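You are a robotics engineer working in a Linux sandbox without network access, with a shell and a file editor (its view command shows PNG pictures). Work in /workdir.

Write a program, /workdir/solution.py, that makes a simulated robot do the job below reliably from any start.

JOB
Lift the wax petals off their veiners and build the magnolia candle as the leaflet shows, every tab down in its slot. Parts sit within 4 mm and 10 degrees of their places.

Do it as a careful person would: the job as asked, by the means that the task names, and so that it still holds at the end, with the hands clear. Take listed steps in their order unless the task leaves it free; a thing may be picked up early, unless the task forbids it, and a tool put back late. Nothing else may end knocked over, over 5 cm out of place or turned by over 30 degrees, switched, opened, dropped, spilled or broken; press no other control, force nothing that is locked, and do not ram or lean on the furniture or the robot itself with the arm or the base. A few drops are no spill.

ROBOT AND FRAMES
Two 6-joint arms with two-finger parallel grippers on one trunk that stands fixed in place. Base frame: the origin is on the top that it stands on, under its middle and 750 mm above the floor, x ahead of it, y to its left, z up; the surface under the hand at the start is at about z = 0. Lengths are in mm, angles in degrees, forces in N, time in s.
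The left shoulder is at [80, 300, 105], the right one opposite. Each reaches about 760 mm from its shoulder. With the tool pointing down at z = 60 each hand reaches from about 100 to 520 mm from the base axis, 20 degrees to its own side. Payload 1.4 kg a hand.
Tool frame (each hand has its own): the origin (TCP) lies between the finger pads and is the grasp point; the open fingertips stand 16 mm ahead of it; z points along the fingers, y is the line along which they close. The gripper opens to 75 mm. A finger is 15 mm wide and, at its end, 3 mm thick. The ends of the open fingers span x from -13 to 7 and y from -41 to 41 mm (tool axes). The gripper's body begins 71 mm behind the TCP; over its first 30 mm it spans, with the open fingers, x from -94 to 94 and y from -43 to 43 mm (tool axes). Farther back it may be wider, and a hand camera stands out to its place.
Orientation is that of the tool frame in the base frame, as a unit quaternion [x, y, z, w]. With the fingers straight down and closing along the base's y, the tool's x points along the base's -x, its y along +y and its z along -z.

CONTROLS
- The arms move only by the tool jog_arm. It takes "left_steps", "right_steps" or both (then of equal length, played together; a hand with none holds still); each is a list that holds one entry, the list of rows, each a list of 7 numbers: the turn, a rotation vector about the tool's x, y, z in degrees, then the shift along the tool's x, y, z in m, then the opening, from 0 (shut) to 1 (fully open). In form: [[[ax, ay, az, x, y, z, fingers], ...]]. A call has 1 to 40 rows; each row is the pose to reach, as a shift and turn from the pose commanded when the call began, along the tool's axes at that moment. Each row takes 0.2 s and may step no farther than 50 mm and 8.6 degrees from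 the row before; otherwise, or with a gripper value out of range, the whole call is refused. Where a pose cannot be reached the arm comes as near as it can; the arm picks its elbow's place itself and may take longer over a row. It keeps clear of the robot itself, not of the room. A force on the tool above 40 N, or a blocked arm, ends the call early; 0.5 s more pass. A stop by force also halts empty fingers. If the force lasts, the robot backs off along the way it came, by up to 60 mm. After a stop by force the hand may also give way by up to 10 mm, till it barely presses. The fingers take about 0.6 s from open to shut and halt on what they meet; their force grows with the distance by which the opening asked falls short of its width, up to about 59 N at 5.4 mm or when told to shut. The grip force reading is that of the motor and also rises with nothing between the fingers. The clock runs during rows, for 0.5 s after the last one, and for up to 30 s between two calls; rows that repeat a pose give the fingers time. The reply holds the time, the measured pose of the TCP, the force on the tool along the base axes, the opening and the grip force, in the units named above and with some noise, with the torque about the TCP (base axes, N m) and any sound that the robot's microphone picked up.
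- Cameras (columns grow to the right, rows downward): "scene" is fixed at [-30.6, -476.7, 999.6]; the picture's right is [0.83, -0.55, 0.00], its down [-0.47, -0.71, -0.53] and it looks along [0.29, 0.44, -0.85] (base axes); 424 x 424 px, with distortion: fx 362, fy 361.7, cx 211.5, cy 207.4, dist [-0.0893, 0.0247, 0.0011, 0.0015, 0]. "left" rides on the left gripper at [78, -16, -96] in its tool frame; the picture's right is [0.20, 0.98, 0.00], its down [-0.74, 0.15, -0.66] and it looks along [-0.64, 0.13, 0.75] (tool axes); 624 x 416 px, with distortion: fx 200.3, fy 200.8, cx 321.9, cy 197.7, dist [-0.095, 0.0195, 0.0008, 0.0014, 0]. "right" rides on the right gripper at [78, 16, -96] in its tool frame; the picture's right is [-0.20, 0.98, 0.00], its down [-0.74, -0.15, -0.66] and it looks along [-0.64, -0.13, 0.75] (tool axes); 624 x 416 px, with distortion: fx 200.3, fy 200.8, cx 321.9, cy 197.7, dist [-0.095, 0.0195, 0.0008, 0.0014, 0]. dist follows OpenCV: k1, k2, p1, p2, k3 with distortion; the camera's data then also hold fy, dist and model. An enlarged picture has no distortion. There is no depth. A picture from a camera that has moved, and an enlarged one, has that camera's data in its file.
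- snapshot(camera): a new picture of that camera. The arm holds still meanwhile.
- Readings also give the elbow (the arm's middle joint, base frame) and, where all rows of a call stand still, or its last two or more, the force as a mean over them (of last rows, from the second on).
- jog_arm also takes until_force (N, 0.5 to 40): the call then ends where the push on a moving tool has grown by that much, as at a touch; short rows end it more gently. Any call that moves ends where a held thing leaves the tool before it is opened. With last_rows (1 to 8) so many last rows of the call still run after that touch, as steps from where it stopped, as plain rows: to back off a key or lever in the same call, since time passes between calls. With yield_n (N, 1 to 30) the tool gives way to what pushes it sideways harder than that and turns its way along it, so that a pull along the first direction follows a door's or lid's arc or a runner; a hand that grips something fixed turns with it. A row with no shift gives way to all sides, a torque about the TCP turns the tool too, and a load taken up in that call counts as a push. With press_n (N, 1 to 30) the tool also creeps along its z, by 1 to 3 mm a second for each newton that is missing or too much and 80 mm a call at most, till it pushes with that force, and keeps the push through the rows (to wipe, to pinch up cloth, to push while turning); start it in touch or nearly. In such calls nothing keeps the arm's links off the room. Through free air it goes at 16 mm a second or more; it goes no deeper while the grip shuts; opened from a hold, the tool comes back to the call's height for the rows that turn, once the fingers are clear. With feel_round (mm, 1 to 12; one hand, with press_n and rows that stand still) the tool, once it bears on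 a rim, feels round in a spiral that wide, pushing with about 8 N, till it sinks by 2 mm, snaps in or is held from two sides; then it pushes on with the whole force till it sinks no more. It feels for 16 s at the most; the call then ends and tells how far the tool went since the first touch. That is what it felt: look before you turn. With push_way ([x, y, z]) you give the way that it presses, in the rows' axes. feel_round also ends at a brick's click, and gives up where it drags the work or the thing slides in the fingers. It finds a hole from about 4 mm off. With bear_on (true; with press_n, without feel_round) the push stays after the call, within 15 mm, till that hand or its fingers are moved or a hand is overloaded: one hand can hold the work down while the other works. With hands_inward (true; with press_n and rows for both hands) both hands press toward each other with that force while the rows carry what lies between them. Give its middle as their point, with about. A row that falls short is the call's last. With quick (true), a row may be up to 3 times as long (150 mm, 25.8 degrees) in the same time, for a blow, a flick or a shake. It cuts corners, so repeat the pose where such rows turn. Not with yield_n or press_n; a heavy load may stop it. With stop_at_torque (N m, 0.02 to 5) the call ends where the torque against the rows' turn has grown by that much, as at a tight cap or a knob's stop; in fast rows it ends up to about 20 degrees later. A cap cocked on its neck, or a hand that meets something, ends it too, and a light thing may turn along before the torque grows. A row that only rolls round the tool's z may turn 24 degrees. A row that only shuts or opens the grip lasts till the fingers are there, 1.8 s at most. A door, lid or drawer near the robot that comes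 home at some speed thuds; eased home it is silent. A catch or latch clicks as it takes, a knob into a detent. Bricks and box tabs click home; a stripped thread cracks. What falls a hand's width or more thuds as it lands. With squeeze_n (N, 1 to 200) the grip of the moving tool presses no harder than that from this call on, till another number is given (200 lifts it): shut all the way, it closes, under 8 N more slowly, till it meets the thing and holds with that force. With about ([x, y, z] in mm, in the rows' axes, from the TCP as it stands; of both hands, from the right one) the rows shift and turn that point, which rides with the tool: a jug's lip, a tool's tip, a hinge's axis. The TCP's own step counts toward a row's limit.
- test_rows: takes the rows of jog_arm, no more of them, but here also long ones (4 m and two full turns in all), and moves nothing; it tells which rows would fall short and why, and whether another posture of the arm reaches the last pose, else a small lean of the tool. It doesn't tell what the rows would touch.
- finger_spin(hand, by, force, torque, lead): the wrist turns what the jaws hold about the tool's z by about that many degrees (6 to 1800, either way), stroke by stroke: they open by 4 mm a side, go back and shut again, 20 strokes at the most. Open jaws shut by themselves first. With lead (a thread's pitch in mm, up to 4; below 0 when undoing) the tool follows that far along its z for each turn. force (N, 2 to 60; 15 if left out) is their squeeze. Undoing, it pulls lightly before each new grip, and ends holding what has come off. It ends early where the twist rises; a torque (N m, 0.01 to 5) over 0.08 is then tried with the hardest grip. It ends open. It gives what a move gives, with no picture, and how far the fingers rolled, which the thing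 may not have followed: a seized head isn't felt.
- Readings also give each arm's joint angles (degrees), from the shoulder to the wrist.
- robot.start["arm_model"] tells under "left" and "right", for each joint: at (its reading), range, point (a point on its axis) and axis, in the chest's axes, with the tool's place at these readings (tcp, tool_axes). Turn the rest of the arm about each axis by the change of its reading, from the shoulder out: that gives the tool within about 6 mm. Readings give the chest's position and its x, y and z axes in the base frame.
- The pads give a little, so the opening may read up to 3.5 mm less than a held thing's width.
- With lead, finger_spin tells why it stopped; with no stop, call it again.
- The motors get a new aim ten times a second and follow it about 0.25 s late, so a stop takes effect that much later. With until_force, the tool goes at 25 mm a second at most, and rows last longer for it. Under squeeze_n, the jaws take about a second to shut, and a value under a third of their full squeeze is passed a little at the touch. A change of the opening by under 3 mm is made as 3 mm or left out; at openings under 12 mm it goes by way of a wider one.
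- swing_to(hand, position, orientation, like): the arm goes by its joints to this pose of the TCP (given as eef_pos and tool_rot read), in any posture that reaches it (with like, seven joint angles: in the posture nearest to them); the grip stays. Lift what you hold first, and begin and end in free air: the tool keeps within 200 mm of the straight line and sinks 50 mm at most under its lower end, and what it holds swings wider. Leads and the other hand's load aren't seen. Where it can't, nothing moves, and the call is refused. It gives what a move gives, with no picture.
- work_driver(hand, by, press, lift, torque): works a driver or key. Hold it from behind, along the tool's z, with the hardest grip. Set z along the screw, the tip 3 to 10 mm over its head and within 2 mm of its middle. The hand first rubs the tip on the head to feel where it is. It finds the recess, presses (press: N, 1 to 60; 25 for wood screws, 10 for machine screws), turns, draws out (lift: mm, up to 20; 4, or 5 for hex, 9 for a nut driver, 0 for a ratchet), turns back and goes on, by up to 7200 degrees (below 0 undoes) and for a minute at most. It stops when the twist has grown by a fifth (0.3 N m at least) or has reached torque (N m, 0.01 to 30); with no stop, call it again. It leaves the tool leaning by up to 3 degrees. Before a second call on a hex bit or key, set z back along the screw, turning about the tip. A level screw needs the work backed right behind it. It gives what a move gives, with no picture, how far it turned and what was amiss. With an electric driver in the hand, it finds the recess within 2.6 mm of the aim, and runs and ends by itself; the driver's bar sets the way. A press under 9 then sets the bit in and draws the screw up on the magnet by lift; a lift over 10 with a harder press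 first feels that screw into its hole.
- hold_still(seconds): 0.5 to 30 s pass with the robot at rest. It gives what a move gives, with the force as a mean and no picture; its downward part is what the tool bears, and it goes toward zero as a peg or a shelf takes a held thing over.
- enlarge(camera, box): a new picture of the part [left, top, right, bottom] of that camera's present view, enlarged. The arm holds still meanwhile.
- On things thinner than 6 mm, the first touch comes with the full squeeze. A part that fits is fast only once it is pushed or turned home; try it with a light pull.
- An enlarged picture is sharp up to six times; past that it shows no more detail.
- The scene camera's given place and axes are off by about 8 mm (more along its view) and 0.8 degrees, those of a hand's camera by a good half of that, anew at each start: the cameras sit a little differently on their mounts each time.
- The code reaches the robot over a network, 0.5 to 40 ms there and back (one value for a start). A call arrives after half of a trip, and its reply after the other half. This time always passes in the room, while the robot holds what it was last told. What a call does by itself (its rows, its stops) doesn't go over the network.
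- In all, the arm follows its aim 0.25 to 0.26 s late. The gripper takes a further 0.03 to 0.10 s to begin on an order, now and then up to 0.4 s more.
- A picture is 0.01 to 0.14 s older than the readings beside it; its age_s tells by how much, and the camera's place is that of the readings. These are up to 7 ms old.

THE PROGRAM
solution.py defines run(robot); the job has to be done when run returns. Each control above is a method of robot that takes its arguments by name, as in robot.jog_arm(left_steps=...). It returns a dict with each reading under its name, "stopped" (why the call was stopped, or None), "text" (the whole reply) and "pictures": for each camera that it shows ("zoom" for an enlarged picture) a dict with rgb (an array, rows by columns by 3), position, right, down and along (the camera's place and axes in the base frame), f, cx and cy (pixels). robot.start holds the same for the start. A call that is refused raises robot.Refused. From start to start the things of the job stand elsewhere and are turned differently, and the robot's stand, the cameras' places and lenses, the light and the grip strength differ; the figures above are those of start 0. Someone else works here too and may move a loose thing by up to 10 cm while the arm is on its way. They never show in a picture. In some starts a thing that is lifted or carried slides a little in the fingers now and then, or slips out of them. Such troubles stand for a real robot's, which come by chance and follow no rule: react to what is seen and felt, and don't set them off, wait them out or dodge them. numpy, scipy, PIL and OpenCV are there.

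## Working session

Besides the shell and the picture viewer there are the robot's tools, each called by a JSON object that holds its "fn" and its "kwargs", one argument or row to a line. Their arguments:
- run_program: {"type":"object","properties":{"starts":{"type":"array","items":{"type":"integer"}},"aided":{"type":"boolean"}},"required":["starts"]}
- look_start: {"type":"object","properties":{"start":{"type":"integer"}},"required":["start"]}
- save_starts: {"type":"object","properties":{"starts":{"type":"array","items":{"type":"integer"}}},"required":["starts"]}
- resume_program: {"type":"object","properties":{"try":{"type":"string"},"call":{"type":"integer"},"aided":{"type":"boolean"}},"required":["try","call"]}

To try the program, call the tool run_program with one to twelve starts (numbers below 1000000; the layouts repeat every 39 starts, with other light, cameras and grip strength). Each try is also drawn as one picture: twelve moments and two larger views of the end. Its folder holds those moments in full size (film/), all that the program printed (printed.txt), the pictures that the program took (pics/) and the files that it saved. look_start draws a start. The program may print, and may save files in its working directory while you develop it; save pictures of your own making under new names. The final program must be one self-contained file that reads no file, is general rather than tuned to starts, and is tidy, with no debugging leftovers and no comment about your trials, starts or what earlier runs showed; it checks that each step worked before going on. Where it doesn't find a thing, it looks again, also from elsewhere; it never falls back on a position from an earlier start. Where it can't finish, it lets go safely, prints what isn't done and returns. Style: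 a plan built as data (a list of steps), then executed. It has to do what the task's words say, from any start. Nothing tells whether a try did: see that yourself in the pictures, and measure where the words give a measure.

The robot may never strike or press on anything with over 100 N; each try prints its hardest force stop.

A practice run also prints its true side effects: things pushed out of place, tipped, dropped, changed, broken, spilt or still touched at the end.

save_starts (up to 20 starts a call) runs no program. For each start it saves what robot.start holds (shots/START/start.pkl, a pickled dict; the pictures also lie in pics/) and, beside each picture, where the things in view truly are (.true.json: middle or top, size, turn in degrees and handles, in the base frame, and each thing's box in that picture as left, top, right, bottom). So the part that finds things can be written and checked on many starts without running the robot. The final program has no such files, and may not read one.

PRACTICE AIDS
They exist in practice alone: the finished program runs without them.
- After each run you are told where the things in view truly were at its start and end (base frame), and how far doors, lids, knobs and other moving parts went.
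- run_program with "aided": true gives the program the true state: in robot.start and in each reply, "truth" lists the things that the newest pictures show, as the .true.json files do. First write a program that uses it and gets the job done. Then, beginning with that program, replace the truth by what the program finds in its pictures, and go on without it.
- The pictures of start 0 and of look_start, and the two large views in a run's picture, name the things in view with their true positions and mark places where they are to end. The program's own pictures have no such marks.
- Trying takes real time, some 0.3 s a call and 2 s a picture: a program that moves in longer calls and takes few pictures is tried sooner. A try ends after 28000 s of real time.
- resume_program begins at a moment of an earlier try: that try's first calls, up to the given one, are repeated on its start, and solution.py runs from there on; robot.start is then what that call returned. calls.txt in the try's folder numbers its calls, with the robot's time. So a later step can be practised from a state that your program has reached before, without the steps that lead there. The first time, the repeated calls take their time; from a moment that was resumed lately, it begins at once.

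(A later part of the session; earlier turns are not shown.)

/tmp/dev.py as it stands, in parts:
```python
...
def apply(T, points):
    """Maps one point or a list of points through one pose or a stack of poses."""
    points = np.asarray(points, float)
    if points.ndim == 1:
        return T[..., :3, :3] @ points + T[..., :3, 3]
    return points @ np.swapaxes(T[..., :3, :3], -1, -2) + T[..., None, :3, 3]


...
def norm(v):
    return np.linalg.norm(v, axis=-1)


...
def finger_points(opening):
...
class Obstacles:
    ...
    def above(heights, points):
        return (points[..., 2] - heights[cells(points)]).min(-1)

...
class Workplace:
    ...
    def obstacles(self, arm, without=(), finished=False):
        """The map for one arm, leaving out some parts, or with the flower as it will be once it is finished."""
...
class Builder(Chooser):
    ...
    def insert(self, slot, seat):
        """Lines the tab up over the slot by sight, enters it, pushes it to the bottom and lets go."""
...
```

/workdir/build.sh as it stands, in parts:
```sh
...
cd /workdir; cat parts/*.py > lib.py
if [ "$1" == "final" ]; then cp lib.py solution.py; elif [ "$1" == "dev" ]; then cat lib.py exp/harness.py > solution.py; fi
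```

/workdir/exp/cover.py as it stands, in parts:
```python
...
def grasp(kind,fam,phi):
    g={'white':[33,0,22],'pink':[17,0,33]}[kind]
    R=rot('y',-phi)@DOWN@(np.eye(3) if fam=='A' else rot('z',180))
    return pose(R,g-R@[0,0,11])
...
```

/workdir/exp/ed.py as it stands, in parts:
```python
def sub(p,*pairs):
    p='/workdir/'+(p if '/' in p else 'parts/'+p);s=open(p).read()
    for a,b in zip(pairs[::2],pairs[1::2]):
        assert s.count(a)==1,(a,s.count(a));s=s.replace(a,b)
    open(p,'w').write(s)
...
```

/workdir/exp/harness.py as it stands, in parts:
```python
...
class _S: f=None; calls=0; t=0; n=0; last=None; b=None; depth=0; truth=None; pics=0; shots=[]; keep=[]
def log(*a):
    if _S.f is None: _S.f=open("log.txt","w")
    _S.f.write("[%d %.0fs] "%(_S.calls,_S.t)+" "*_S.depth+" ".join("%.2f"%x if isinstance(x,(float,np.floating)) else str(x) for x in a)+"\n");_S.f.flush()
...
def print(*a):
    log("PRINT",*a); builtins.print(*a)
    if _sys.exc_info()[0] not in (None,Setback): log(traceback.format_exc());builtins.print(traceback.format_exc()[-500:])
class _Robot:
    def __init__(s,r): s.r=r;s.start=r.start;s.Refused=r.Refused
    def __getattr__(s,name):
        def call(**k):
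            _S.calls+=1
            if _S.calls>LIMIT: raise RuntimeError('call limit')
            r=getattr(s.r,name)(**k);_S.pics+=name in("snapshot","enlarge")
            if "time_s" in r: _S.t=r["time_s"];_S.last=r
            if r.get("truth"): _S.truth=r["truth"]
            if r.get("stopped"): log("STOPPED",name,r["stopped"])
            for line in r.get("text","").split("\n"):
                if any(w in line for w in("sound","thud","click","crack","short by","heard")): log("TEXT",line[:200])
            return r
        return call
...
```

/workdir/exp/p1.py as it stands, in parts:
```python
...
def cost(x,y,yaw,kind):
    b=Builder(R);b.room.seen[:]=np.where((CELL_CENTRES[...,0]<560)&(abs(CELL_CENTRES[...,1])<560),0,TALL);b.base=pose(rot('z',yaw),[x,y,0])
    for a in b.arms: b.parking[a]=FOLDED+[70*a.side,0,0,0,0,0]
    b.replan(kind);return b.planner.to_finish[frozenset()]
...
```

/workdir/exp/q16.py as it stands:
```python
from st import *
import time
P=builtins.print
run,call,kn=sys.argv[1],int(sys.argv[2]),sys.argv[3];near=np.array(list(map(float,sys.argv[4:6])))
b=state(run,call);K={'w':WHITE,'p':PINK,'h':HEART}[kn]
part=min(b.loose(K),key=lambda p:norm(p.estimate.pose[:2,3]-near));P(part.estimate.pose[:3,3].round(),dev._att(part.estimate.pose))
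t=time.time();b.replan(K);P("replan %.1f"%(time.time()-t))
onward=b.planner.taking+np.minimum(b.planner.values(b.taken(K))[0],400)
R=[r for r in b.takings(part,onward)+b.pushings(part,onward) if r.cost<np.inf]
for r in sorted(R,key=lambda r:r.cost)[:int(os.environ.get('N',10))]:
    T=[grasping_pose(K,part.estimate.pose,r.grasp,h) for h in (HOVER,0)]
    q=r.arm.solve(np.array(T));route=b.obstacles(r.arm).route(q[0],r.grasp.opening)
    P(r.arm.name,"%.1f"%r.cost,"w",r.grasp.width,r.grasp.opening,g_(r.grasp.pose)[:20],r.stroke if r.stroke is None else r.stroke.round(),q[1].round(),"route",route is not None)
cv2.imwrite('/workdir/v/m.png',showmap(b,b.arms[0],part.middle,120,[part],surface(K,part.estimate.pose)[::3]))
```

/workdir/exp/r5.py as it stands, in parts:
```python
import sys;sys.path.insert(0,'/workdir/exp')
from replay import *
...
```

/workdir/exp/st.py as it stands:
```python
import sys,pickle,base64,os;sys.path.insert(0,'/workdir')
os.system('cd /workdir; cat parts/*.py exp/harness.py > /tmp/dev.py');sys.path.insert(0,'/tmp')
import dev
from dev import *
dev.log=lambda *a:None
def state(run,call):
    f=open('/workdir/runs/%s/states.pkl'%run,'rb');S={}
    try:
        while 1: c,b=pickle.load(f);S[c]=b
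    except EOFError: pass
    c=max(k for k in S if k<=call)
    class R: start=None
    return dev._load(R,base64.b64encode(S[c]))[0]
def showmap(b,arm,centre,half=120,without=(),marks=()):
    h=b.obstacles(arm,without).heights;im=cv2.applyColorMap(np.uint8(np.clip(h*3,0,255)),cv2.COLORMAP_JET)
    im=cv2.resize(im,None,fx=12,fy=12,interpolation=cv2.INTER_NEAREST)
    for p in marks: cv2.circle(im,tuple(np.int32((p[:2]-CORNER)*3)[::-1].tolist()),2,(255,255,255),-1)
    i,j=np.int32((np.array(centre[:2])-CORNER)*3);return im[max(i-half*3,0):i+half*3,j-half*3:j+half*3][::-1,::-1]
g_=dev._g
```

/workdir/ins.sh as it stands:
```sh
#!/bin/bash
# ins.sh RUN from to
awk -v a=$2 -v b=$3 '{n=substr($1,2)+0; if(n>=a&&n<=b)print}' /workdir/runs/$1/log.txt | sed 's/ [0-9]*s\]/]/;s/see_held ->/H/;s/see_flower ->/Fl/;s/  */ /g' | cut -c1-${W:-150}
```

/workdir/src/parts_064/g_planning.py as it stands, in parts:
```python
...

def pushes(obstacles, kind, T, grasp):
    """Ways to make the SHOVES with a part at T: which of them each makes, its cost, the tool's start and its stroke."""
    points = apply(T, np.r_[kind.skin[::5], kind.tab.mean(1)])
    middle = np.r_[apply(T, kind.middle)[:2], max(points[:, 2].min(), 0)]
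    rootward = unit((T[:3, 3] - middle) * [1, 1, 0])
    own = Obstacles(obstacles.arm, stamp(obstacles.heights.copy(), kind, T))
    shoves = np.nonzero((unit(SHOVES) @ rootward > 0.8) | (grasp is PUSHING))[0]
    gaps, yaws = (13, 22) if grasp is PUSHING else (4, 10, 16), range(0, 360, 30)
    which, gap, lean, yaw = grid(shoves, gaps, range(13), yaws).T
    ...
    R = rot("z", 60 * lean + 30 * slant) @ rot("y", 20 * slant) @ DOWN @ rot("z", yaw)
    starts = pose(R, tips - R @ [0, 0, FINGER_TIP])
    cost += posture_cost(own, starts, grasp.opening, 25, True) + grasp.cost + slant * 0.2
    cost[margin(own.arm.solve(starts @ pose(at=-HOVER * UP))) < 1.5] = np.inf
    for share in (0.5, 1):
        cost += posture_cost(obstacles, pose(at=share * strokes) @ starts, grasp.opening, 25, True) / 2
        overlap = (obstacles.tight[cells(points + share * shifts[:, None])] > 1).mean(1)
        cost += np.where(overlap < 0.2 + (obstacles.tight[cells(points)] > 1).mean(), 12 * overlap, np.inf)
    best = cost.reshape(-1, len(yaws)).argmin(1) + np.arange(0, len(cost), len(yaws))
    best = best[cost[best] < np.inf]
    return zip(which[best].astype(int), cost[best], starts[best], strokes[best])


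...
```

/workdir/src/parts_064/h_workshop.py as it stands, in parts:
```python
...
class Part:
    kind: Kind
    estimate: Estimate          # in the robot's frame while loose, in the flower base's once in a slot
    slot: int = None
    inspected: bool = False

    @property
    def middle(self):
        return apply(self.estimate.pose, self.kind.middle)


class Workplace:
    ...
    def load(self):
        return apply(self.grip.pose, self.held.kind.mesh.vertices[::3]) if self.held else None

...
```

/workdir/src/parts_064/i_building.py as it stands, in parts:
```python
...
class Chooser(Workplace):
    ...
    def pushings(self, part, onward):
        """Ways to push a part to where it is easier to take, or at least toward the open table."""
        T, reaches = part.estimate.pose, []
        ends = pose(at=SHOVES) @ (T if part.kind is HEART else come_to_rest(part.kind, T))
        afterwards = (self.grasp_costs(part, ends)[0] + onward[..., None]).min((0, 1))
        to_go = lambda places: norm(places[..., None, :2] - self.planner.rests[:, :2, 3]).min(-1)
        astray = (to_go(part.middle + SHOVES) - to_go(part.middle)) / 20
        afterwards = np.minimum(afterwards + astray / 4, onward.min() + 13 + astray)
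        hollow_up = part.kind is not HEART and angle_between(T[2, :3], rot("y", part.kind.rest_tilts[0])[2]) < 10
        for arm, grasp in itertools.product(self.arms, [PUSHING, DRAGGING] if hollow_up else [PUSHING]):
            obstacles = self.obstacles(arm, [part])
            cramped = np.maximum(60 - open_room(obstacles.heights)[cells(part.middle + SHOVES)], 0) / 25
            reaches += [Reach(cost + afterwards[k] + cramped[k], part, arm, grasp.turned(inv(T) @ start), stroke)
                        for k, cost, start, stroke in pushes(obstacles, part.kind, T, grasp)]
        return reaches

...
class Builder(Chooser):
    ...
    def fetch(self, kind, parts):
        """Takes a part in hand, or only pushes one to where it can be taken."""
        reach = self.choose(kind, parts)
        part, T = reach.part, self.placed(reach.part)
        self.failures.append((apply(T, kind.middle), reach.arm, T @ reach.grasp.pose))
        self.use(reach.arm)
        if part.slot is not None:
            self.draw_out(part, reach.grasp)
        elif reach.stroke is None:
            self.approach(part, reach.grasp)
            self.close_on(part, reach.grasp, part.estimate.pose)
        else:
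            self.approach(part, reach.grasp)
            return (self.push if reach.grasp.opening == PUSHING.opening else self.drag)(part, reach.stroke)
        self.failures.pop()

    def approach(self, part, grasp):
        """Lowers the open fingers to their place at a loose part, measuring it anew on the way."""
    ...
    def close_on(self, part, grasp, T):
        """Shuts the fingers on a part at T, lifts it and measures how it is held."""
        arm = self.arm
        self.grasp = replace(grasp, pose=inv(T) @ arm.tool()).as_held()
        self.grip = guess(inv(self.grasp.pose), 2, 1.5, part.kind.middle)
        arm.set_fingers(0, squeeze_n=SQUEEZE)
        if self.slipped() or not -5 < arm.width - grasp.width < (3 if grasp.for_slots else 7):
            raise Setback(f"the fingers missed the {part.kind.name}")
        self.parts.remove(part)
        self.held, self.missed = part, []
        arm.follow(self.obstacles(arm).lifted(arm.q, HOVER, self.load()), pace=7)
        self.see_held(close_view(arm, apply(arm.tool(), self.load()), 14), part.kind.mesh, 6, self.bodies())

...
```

View /workdir/v/m.png

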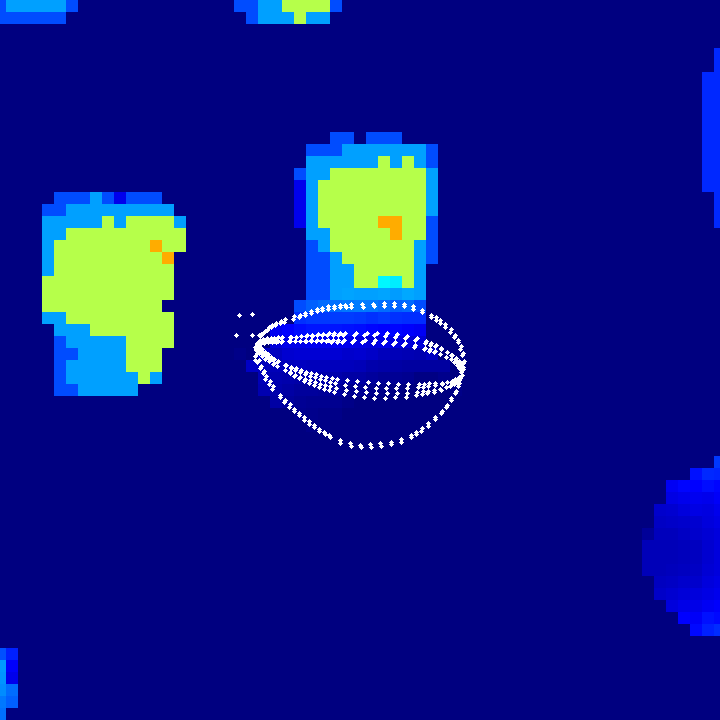

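```bash
cd /workdir && python3 - <<'E'
import sys
sys.path.insert(0,'/workdir/exp')
from ed import *
sub('g_planning.py','''    best = cost.reshape(-1, len(yaws)).argmin(1)''','''    possible = cost < np.inf
    cost[possible] += sweeping_cost(obstacles, starts[possible], strokes[possible], grasp.opening)
    best = cost.reshape(-1, len(yaws)).argmin(1)''',
'''def pushes(obstacles''','''def sweeping_cost(obstacles, starts, strokes, opening):
    """Cost of the risk that the fingers brush something on these strokes, which would carry it along."""
    path = np.linspace(0, 1, 10)[:, None, None, None] * strokes[:, None] + apply(starts, finger_points(opening))
    return sum(np.clip(-obstacles.above(heights, path).min(0), 0, 15)
               for heights in (obstacles.heights, obstacles.tight)) * 0.7


def pushes(obstacles''')
E
./build.sh dev; cd exp; N=8 python3 q16.py 065_start55 210 w 276 346; cd ..; grep -h "PUSH" runs/0[456]*/log.txt | wc -l;  grep "PUSH" runs/0[456]*/log.txt | cut -c1-200 | grep -v start64
```

```text
[276. 347.  15.] yaw -100 tilt 34.5 roll 33.6
replan 5.5
left 29.9 w 0 14 A phi 21 side -18 at [ 23. -40.   0.] [ -5. -33. 157.  43.  11.  86.] route True
left 30.2 w 0 14 A phi 21 side -18 at [ -0. -67.   0.] [ -2. -25. 154.  38.  10.  89.] route True
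left 30.3 w 0 14 A phi 21 side -18 at [ 19. -32.   0.] [ -5. -26. 152.  41.  11.  56.] route True
left 31.7 w 0 14 A phi 42 side -15 at [ 23. -40.   0.] [ 21. -32. 153.  49. -16. 108.] route True
left 32.2 w 0 14 A phi 42 side -15 at [ 19. -32.   0.] [ 18. -32. 153.  48. -15. 105.] route True
left 35.1 w 0 14 A phi 34 side -34 at [ 23. -40.   0.] [  6. -14. 142.  56.  -1.  95.] route True
left 35.4 w 0 14 B phi -4 side -14 at [ -0. -67.   0.] [  2. -31. 156.  35.  33. -82.] route True
left 35.7 w 0 14 B phi 28 side 6 at [ [ 23. -40.   0.] [ 50. -38. 162.  31. -30. -19.] route True
70
runs/044_start20/log.txt:[175 301s] choose -> white petal None [481.9  -22.92  14.21] left B phi 22 side -12 at [-18.92  -6.98 -24.09] PUSH [-38.    65.82   0.  ] cost 9.4 left 5.5
runs/044_start21/log.txt:[343 577s] choose -> white petal None [543.25 389.14  12.11] left A phi 49 side -17 at [ 50.78 -46.31  31.84] PUSH [-65.82 -38.     0.  ] cost 5.1 left 1.1
runs/044_start21/log.txt:[627 1060s] choose -> pink petal None [205.41 106.69  10.57] left A phi 59 side 0 at [ 16.23 -41.88  20.72] PUSH [ 38.   -65.82   0.  ] cost 5.6 left 2.5
runs/044_start22/log.txt:[488 811s] choose -> pink petal None [ 435.19 -206.93    8.37] right B phi 60 side -0 at [36.61 12.07 55.37] PUSH [32.04 18.5   0.  ] cost 7.8 left 2.5
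runs/044_start22/log.txt:[559 938s] choose -> pink petal None [ 146.28 -212.      9.36] right A phi 79 side -6 at [ 29.19 -29.08  42.21] PUSH [-33.5   58.02   0.  ] cost 8.0 left 1.3
runs/044_start23/log.txt:[295 525s] choose -> white petal None [-14.92 114.28  14.42] left B phi 25 side -14 at [21.63 47.11  7.08] PUSH [ 65.82 -38.     0.  ] cost 7.6 left 3.2
runs/044_start23/log.txt:[394 694s] choose -> white petal None [287.58 267.69   9.31] left B phi 32 side 35 at [ -1.47 -11.47 -24.76] PUSH [67.  0.  0.] cost 15.2 left 1.1
runs/044_start24/log.txt:[155 280s] choose -> pink petal None [ 427.39 -212.76    8.07] right B phi 79 side 5 at [ 33.71 -33.56  50.45] PUSH [-65.82  38.     0.  ] cost 16.1 left 9.5
runs/044_start25/log.txt:[214 398s] choose -> white petal None [370.52 128.82  11.51] left A phi 39 side 7 at [-16.73  16.03 -19.96] PUSH [-76.   0.   0.] cost 15.1 left 5.3
runs/044_start25/log.txt:[444 813s] choose -> white petal None [268.36 225.77  12.62] left A phi 27 side -18 at [ 64.1  -17.62  41.7 ] PUSH [ -0. -37.   0.] cost 23.6 left 1.1
runs/044_start27/log.txt:[214 357s] choose -> white petal None [112.09 393.93  16.23] left A phi 39 side -1 at [ 27.39 -49.93  13.83] PUSH [-38.    65.82   0.  ] cost 6.1 left 3.1
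runs/045_start25/log.txt:[767 1346s] choose -> pink petal None [  99.37 -376.88   11.93] right B phi 56 side 39 at [ 0.92 -0.91 14.92] PUSH [ -0. -60.   0.] cost 27.9 left 1.3
runs/046_start25/log.txt:[445 814s] choose -> white petal None [268.36 225.77  12.62] left B phi 31 side -38 at [17.99  1.24 21.94] PUSH [ 51.96 -30.     0.  ] cost 11.8 left 1.1
runs/046_start25/log.txt:[459 849s] choose -> white petal None [268.88 227.12  13.41] left B phi 31 side -38 at [13.29 -4.39 19.22] PUSH [ 51.96 -30.     0.  ] cost 12.0 left 1.1
runs/046_start25/log.txt:[471 879s] choose -> white petal None [271.77 224.57  14.16] left B phi 33 side -34 at [13.68 -5.61 19.46] PUSH [ 51.96 -30.     0.  ] cost 11.7 left 1.1
runs/046_start25/log.txt:[483 909s] choose -> white petal None [270.97 220.67  13.82] left B phi 36 side -28 at [18.97 -2.24 20.75] PUSH [ 51.96 -30.     0.  ] cost 11.7 left 1.1
runs/046_start25/log.txt:    return (self.push if reach.grasp.opening == PUSHING.opening else self.drag)(part, reach.stroke)
runs/047_start25/log.txt:[445 814s] choose -> white petal None [268.36 225.77  12.62] left B phi 31 side -38 at [17.99  1.24 21.94] PUSH [ 51.96 -30.     0.  ] cost 11.8 left 1.1
runs/047_start25/log.txt:[459 848s] choose -> white petal None [269.11 227.22  13.4 ] left B phi 31 side -38 at [13.29 -4.36 19.2 ] PUSH [ 51.96 -30.     0.  ] cost 12.0 left 1.1
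runs/048_start25/log.txt:[445 814s] choose -> white petal None [268.36 225.77  12.62] left B phi 31 side -38 at [17.99  1.24 21.94] PUSH [ 51.96 -30.     0.  ] cost 11.8 left 1.1
runs/048_start25/log.txt:[459 850s] choose -> white petal None [269.46 226.25  13.22] left B phi 33 side -36 at [14.1  -5.96 18.47] PUSH [ 51.96 -30.     0.  ] cost 11.5 left 1.1
runs/048_start25/log.txt:[474 886s] choose -> white petal None [267.07 225.43  14.07] left B phi 33 side -34 at [19.1  -1.29 20.96] PUSH [ 51.96 -30.     0.  ] cost 11.9 left 1.1
runs/048_start25/log.txt:    return (self.push if reach.grasp.opening == PUSHING.opening else self.drag)(part, reach.stroke)
runs/049_start25/log.txt:[445 814s] choose -> white petal None [268.36 225.77  12.62] left B phi 31 side -38 at [ 8.73  8.88 18.19] PUSH [ 30.   -51.96   0.  ] cost 20.1 left 1.1
runs/049_start25/log.txt:[458 846s] choose -> white petal None [267.12 225.32  14.45] left B phi 27 side -14 at [ 66.9  -11.48  41.38] PUSH [ -0. -67.   0.] cost 14.6 left 1.1
runs/050_start43/log.txt:[278 457s] choose -> white petal None [197.88 524.04  15.81] left B phi 43 side 16 at [ 22.57 -24.78 -19.12] PUSH [ 65.82 -38.     0.  ] cost 11.6 left 1.1
runs/064_start48/log.txt:[323 596s] choose -> white petal None [529.59 377.46  12.57] left A phi 50 side -16 at [ 69.08 -23.53  46.44] PUSH [-38.   -65.82   0.  ] cost 6.3 left 1.1
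runs/064_start50/log.txt:[172 339s] choose -> pink petal None [481.43 -65.87  16.16] right A phi 48 side -12 at [ 33.91 -18.17  52.72] PUSH [ -0. -67.   0.] cost 13.0 left 9.3
runs/064_start54/log.txt:[615 1108s] choose -> pink petal None [ 460.23 -163.35    5.96] right B phi 47 side -16 at [ 6.93 36.27  7.94] PUSH [ 0. 76.  0.] cost 6.7 left 2.5
runs/064_start54/log.txt:[635 1152s] choose -> pink petal None [ 468.32 -120.06    9.2 ] right B phi 60 side -20 at [42.22 -0.06 65.2 ] PUSH [ 38.   -65.82   0.  ] cost 6.2 left 2.5
runs/064_start54/log.txt:[660 1203s] choose -> pink petal None [ 497.5  -125.18    8.14] right B phi 55 side -20 at [ 30.87 -26.56  45.83] PUSH [ -0. -67.   0.] cost 7.6 left 2.5
runs/065_start55/log.txt:[215 428s] choose -> white petal None [276.35 346.57  14.86] left A phi 21 side -18 at [68.4  19.38 17.94] PUSH [-33.5   58.02   0.  ] cost 20.0 left 5.4
runs/065_start56/log.txt:[309 522s] choose -> white petal None [190.19 365.12  11.99] left B phi 56 side -8 at [25.52 49.04 11.42] PUSH [ 0. 46.  0.] cost 6.1 left 1.1
runs/065_start56/log.txt:[586 968s] choose -> pink petal None [ 508.15 -212.91    6.78] right A phi 78 side 8 at [ 35.67 -28.16  56.2 ] PUSH [-65.82  38.     0.  ] cost 8.6 left 1.3
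runs/065_start57/log.txt:[356 624s] choose -> white petal None [200.55 231.1   16.62] left A phi 46 side -18 at [-15.7   17.38 -20.82] PUSH [ -0. -76.   0.] cost 14.5 left 1.1
runs/065_start57/log.txt:[374 662s] choose -> white petal None [195.03 172.92  13.02] left A phi 38 side -18 at [-16.51   7.34 -26.85] PUSH [ -0. -76.   0.] cost 4.7 left 1.1
runs/065_start57/log.txt:[726 1235s] choose -> pink petal None [ 459.13 -221.27   11.21] right A phi 65 side 19 at [  2.62 -30.37  -3.91] PUSH [ 38.   -65.82   0.  ] cost 6.5 left 3.5
runs/065_start57/log.txt:[772 1310s] choose -> pink petal None [ 180.88 -335.34   12.68] right A phi 63 side -0 at [ 30.11 -27.6   44.56] PUSH [-33.5   58.02   0.  ] cost 5.6 left 1.6
runs/065_start57/log.txt:[788 1349s] choose -> pink petal None [ 159.35 -288.72   10.37] right A phi 60 side -0 at [ 30.08 -37.69  44.52] PUSH [-38.    65.82   0.  ] cost 5.5 left 1.6
runs/065_start57/log.txt:[804 1380s] choose -> pink petal None [ 130.86 -259.95   13.8 ] right B phi 52 side 16 at [ 11.34 -35.95   5.26] PUSH [ 0. 76.  0.] cost 5.8 left 1.6
runs/065_start57/log.txt:[822 1416s] choose -> pink petal None [ 130.1  -259.94    9.85] right A phi 40 side -2 at [  7.74 -35.82   6.26] PUSH [ 0. 76.  0.] cost 6.1 left 1.6
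runs/065_start59/log.txt:[157 300s] choose -> white petal None [482.18 -23.62  12.69] right A phi 41 side -20 at [-11.74  -5.92 -18.79] PUSH [-33.5   58.02   0.  ] cost 9.4 left 5.5
runs/065_start60/log.txt:[317 578s] choose -> white petal None [543.5  386.06  11.29] left A phi 50 side -17 at [ 50.96 -46.21  32.  ] PUSH [-65.82 -38.     0.  ] cost 5.5 left 1.1
runs/065_start61/log.txt:[638 1029s] choose -> pink petal None [ 434.82 -206.16   11.47] right B phi 42 side -6 at [29.82 28.13 43.91] PUSH [33.5  58.02  0.  ] cost 5.7 left 1.3
runs/065_start62/log.txt:[337 619s] choose -> white petal None [-15.57 114.21  15.5 ] left B phi 10 side 27 at [ 4.15 35.72 -7.35] PUSH [46.  0.  0.] cost 11.1 left 2.1
runs/065_start62/log.txt:[388 699s] choose -> white petal None [288.83 266.48  12.91] left B phi 31 side 34 at [ -0.91  -9.59 -26.28] PUSH [67.  0.  0.] cost 16.4 left 1.0
runs/065_start63/log.txt:[177 342s] choose -> white petal None [480.07 -58.42  11.81] right B phi 22 side 11 at [62.34 19.83 41.39] PUSH [ 0. 67.  0.] cost 9.3 left 5.4
runs/065_start63/log.txt:[577 1001s] choose -> pink petal None [ 427.87 -212.92    6.43] right A phi 65 side 19 at [ 10.09 -39.28  12.7 ] PUSH [ 0. 46.  0.] cost 7.3 left 1.5
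```

```bash
cd /workdir && W=200 ./ins.sh 065_start57 768 850 | grep -v "settle\|Fl \|^\[[0-9]*\] H"; W=200 ./ins.sh 065_start57 352 400 | grep -v "Fl \|^\[[0-9]*\] H"; cd exp; N=5 python3 q16.py 065_start57 767 p 180 -335 2>&1 | tail -7
```

```text
[772] check_seated -> pink 2 0.72 [-0.03 0.3 0.83] ok true [306.0, -76.0, 52.0] yaw -144.0 tilt 4
[772] take_stock pink petal cpu 181 pics 251
[772] choose -> pink petal None [ 180.88 -335.34 12.68] right A phi 63 side -0 at [ 30.11 -27.6 44.56] PUSH [-33.5 58.02 0. ] cost 5.6 left 1.6
[775] measure -> 0.84 [ 180.25 -336.37 7.3 ] yaw -15 tilt 60.2 roll 0.3 low -0.77
[777] measure -> 0.80 [ 180.95 -336. 7.31] yaw -15 tilt 59.9 roll 0.2 low -0.55
[784] take_stock pink petal cpu 187 pics 253
[786] inspect -> right pink petal True 0.77 [ 159.35 -288.72 10.37] yaw -6 tilt 59.8 roll 0.1 low 2.51 true [187.0, -285.0, 2.0] yaw -3.0 tilt 59
[788] choose -> pink petal None [ 159.35 -288.72 10.37] right A phi 60 side -0 at [ 30.08 -37.69 44.52] PUSH [-38. 65.82 0. ] cost 5.5 left 1.6
[791] measure -> 0.90 [ 160.36 -290.57 7.04] yaw -6 tilt 60.2 roll 0.2 low -1.00
[793] measure -> 0.92 [ 160.86 -290.86 7.11] yaw -6 tilt 60.0 roll 0.2 low -0.77
[800] take_stock pink petal cpu 194 pics 256
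[802] inspect -> right pink petal True 0.84 [ 130.86 -259.95 13.8 ] yaw 24 tilt 64.3 roll -0.1 low 1.92 true [154.0, -245.0, 2.0] yaw 28.0 tilt 59
[804] choose -> pink petal None [ 130.86 -259.95 13.8 ] right B phi 52 side 16 at [ 11.34 -35.95 5.26] PUSH [ 0. 76. 0.] cost 5.8 left 1.6
[807] measure -> 0.93 [ 129.21 -260.23 8.72] yaw 25 tilt 60.5 roll 0.5 low 0.37
[809] measure -> 0.89 [ 130.2 -259.84 8.51] yaw 25 tilt 60.3 roll 0.4 low 0.36
[813] PRINT seat pink petal 5 of 5: something is in the right hand's way
[813] back_off 14.40
[814] take_stock pink petal cpu 201 pics 259
[814] review 10
[816] check_seated -> white 4 0.84 [0.09 1.02 1.12] ok | white 3 0.84 [0.46 0.75 0.75] ok | white 2 0.88 [0.25 0.78 0.78] ok | white 1 0.53 [-0.02 0.16 0.09] ok | white 0 0.91 [0.03 0.37 0.47] ok | he
[820] inspect -> right pink petal True 0.80 [ 130.1 -259.94 9.85] yaw 25 tilt 59.9 roll 0.4 low 1.99 true [154.0, -245.0, 2.0] yaw 28.0 tilt 59
[822] choose -> pink petal None [ 130.1 -259.94 9.85] right A phi 40 side -2 at [ 7.74 -35.82 6.26] PUSH [ 0. 76. 0.] cost 6.1 left 1.6
[825] measure -> 0.91 [ 129.05 -260.83 8.32] yaw 26 tilt 60.4 roll 0.6 low 0.04
[827] measure -> 0.84 [ 129.56 -261.81 7.86] yaw 25 tilt 60.4 roll 0.5 low -0.35
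[838] take_stock pink petal cpu 209 pics 264
[840] inspect -> right pink petal True 0.80 [ 120.23 -222.24 10.65] yaw 62 tilt 59.6 roll -0.0 low 2.75 true [128.0, -197.0, 2.0] yaw 65.0 tilt 59
[842] choose -> pink petal None [ 120.23 -222.24 10.65] right A phi 34 side 0 at [24.83 0. 32.2 ] cost 2.9 left 1.6
[846] measure -> 0.84 [ 115.8 -224.96 9.46] yaw 62 tilt 60.2 roll -0.0 low 1.35
[848] measure -> 0.85 [ 116.52 -225.29 9.33] yaw 62 tilt 60.4 roll -0.2 low 1.09
[355] TEXT left hand would fall short: row 30, 33, 34, 35, 36, 37, 38, 39, 40 (row 30: the arm would meet the robot's body; short by 4.0 mm and 0.0 degrees; no clear posture reaches the last pose from
[356] TEXT left hand would fall short: row 27, 28, 29, 30, 31, 32, 33, 34, 35, 36, 37, 38, 39, 40 (row 27: the arm would meet the robot's body; short by 10.0 mm and 0.0 degrees; another posture of the
[356] choose -> white petal None [200.55 231.1 16.62] left A phi 46 side -18 at [-15.7 17.38 -20.82] PUSH [ -0. -76. 0.] cost 14.5 left 1.1
[360] measure -> 0.82 [192.5 230.13 14.81] yaw -70 tilt 26.5 roll 10.7 low 1.36
[361] settle -> [ 0.07 0.19 -0.04 -0.94 -1.96 -1.35]
[362] measure -> 0.83 [193.16 230.02 14.72] yaw -70 tilt 26.4 roll 10.7 low 1.27
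[363] settle -> [-0.04 -0.1 0.14 -0.57 -0.91 -0.42]
[369] take_stock white petal cpu 77 pics 130
[372] inspect -> left white petal True 0.87 [195.03 172.92 13.02] yaw -82 tilt 38.1 roll 17.7 low 0.58 true [185.0, 155.0, 3.0] yaw -66.0 tilt 42
[374] choose -> white petal None [195.03 172.92 13.02] left A phi 38 side -18 at [-16.51 7.34 -26.85] PUSH [ -0. -76. 0.] cost 4.7 left 1.1
[378] measure -> 0.81 [195.6 172.21 12.01] yaw -83 tilt 39.0 roll 17.3 low -1.10
[379] settle -> [ 0.11 0.01 -0.13 0.51 1.06 1.9 ]
[380] measure -> 0.85 [196.16 172.1 12.01] yaw -83 tilt 38.9 roll 17.2 low -1.04
[382] settle -> [ 0.29 0.03 -0.03 -0.94 0.79 0.25]
[384] PRINT seat white petal 5 of 5: something is in the left hand's way
[384] back_off 13.80
[385] take_stock white petal cpu 85 pics 133
[385] review 4
[388] check_seated -> white 4 0.83 [0.11 1.37 1.45] ok | white 3 0.80 [0.48 1.27 0.92] ok | white 2 0.84 [0.59 1.03 0.7 ] ok | white 1 0.83 [0.41 0.72 0.34] ok |
[392] inspect -> left white petal True 0.83 [189.42 163.17 12.32] yaw -84 tilt 38.8 roll 7.3 low 0.22 true [178.0, 144.0, 2.0] yaw -75.0 tilt 40
[392] choose -> white petal None [189.42 163.17 12.32] left A phi 24 side 0 at [35.23 0. 21.23] cost 2.6 left 1.1
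[396] measure -> 0.86 [191.12 162.64 12.63] yaw -85 tilt 39.5 roll 7.2 low 0.42
[397] settle -> [0.41 0.22 0.11 0.26 1.88 0.62]
[398] measure -> 0.83 [192.01 162.38 12.61] yaw -85 tilt 39.5 roll 7.2 low 0.39
[ 181. -335.   13.] yaw -15 tilt 62.6 roll 0.2
replan 5.2
right 7.5 w 0 14 A phi 63 side -0 at  [-33.  58.   0.] [-33. -10. 137.  52.  -0.  57.] route True
right 7.6 w 0 14 A phi 77 side 14 at  [-33.  58.   0.] [-44. -12. 142.  45.  19.  17.] route True
right 7.7 w 0 14 A phi 68 side -20 at [-33.  58.   0.] [-12. -14. 140.  48. -19.  47.] route True
right 7.7 w 0 14 A phi 57 side 19 at  [-33.  58.   0.] [-47.   3. 133.  59.  13.  71.] route True
right 7.8 w 0 14 A phi 82 side -5 at  [-33.  58.   0.] [-29. -29. 150.  39.   1.  31.] route True
```

```bash
cd /workdir && python3 - <<'E'
import sys,json
sys.path.insert(0,'/workdir/exp')
from ed import *
sub('h_workshop.py','''    inspected: bool = False

    @property''','''    inspected: bool = False
    pushed: int = 0             # how often it has been pushed without being taken

    @property''')
sub('i_building.py','''            self.approach(part, reach.grasp)
            return (self.push''','''            self.approach(part, reach.grasp)
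            part.pushed += 1
            return (self.push''',
'''        afterwards = np.minimum(afterwards + astray / 4, onward.min() + 13 + astray)
''','''        afterwards = np.minimum(afterwards + astray / 4, onward.min() + 13 + astray) + part.pushed
''',
'''        self.held, self.missed = part, []
''','''        self.held, self.missed, part.pushed = part, [], 0
''')
sub('exp/harness.py','''            if r.get("truth"): _S.truth=r["truth"]
''','''            if r.get("truth"): _S.truth=r["truth"];_watch(r["truth"])
''','''class _Robot:''','''_KNOWN=[]
def _watch(truth):
    for t in truth:
        if "petal" in t["name"] or "heart" in t["name"] or "centre" not in t: continue
        c=np.array(t["centre"],float);same=[k for k in _KNOWN if k["name"]==t["name"] and norm(k["c"]-c)<40]
        if not same: _KNOWN.append(dict(name=t["name"],c=c,yaw=t["yaw"],c0=c,yaw0=t["yaw"]));continue
        k=min(same,key=lambda k:norm(k["c"]-c));w=lambda a:(a+180)%360-180
        if norm(k["c"]-c)>2.5 or abs(w(k["yaw"]-t["yaw"]))>2.5:
            log("MOVED",t["name"],k["c"],"->",c,"total",norm(c-k["c0"]),"mm",w(t["yaw"]-k["yaw0"]),"deg");k["c"],k["yaw"]=c,t["yaw"]
class _Robot:''')
print(json.load(open('/workdir/shots/10/pics/000_scene.true.json'))[-3:] if isinstance(json.load(open('/workdir/shots/10/pics/000_scene.true.json')),list) else str(json.load(open('/workdir/shots/10/pics/000_scene.true.json')))[-700:])
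E
sed -i 's/\\|BAD\\|review"/\\|BAD\\|review\\|MOVED"/' ev.sh; ./build.sh dev; python3 -c "import solution"
```

```text
: [191, 165, 218, 181]}, {'name': 'large casting veiner', 'centre': [372.0, 453.0, 19.0], 'size': [67.0, 47.0, 38.0], 'yaw': 0.0, 'tilt': 0, 'foot_top_z': [0.0, 38.0], 'box': [141, 182, 158, 201]}, {'name': 'large casting veiner', 'centre': [274.0, 415.0, 19.0], 'size': [67.0, 47.0, 38.0], 'yaw': 0.0, 'tilt': 0, 'foot_top_z': [0.0, 38.0], 'box': [162, 200, 180, 221]}, {'name': 'peg block', 'centre': [395.0, -125.0, 8.0], 'size': [45.0, 45.0, 16.0], 'yaw': -90.0, 'tilt': 0, 'foot_top_z': [0.0, 16.0], 'box': [284, 111, 301, 127]}, {'name': 'leaflet', 'centre': [614.0, 229.0, 133.0], 'size': [420.0, 193.0, 265.0], 'yaw': -87.0, 'tilt': 0, 'foot_top_z': [0.0, 265.0], 'box': [99, 24, 241, 157]}]}
```

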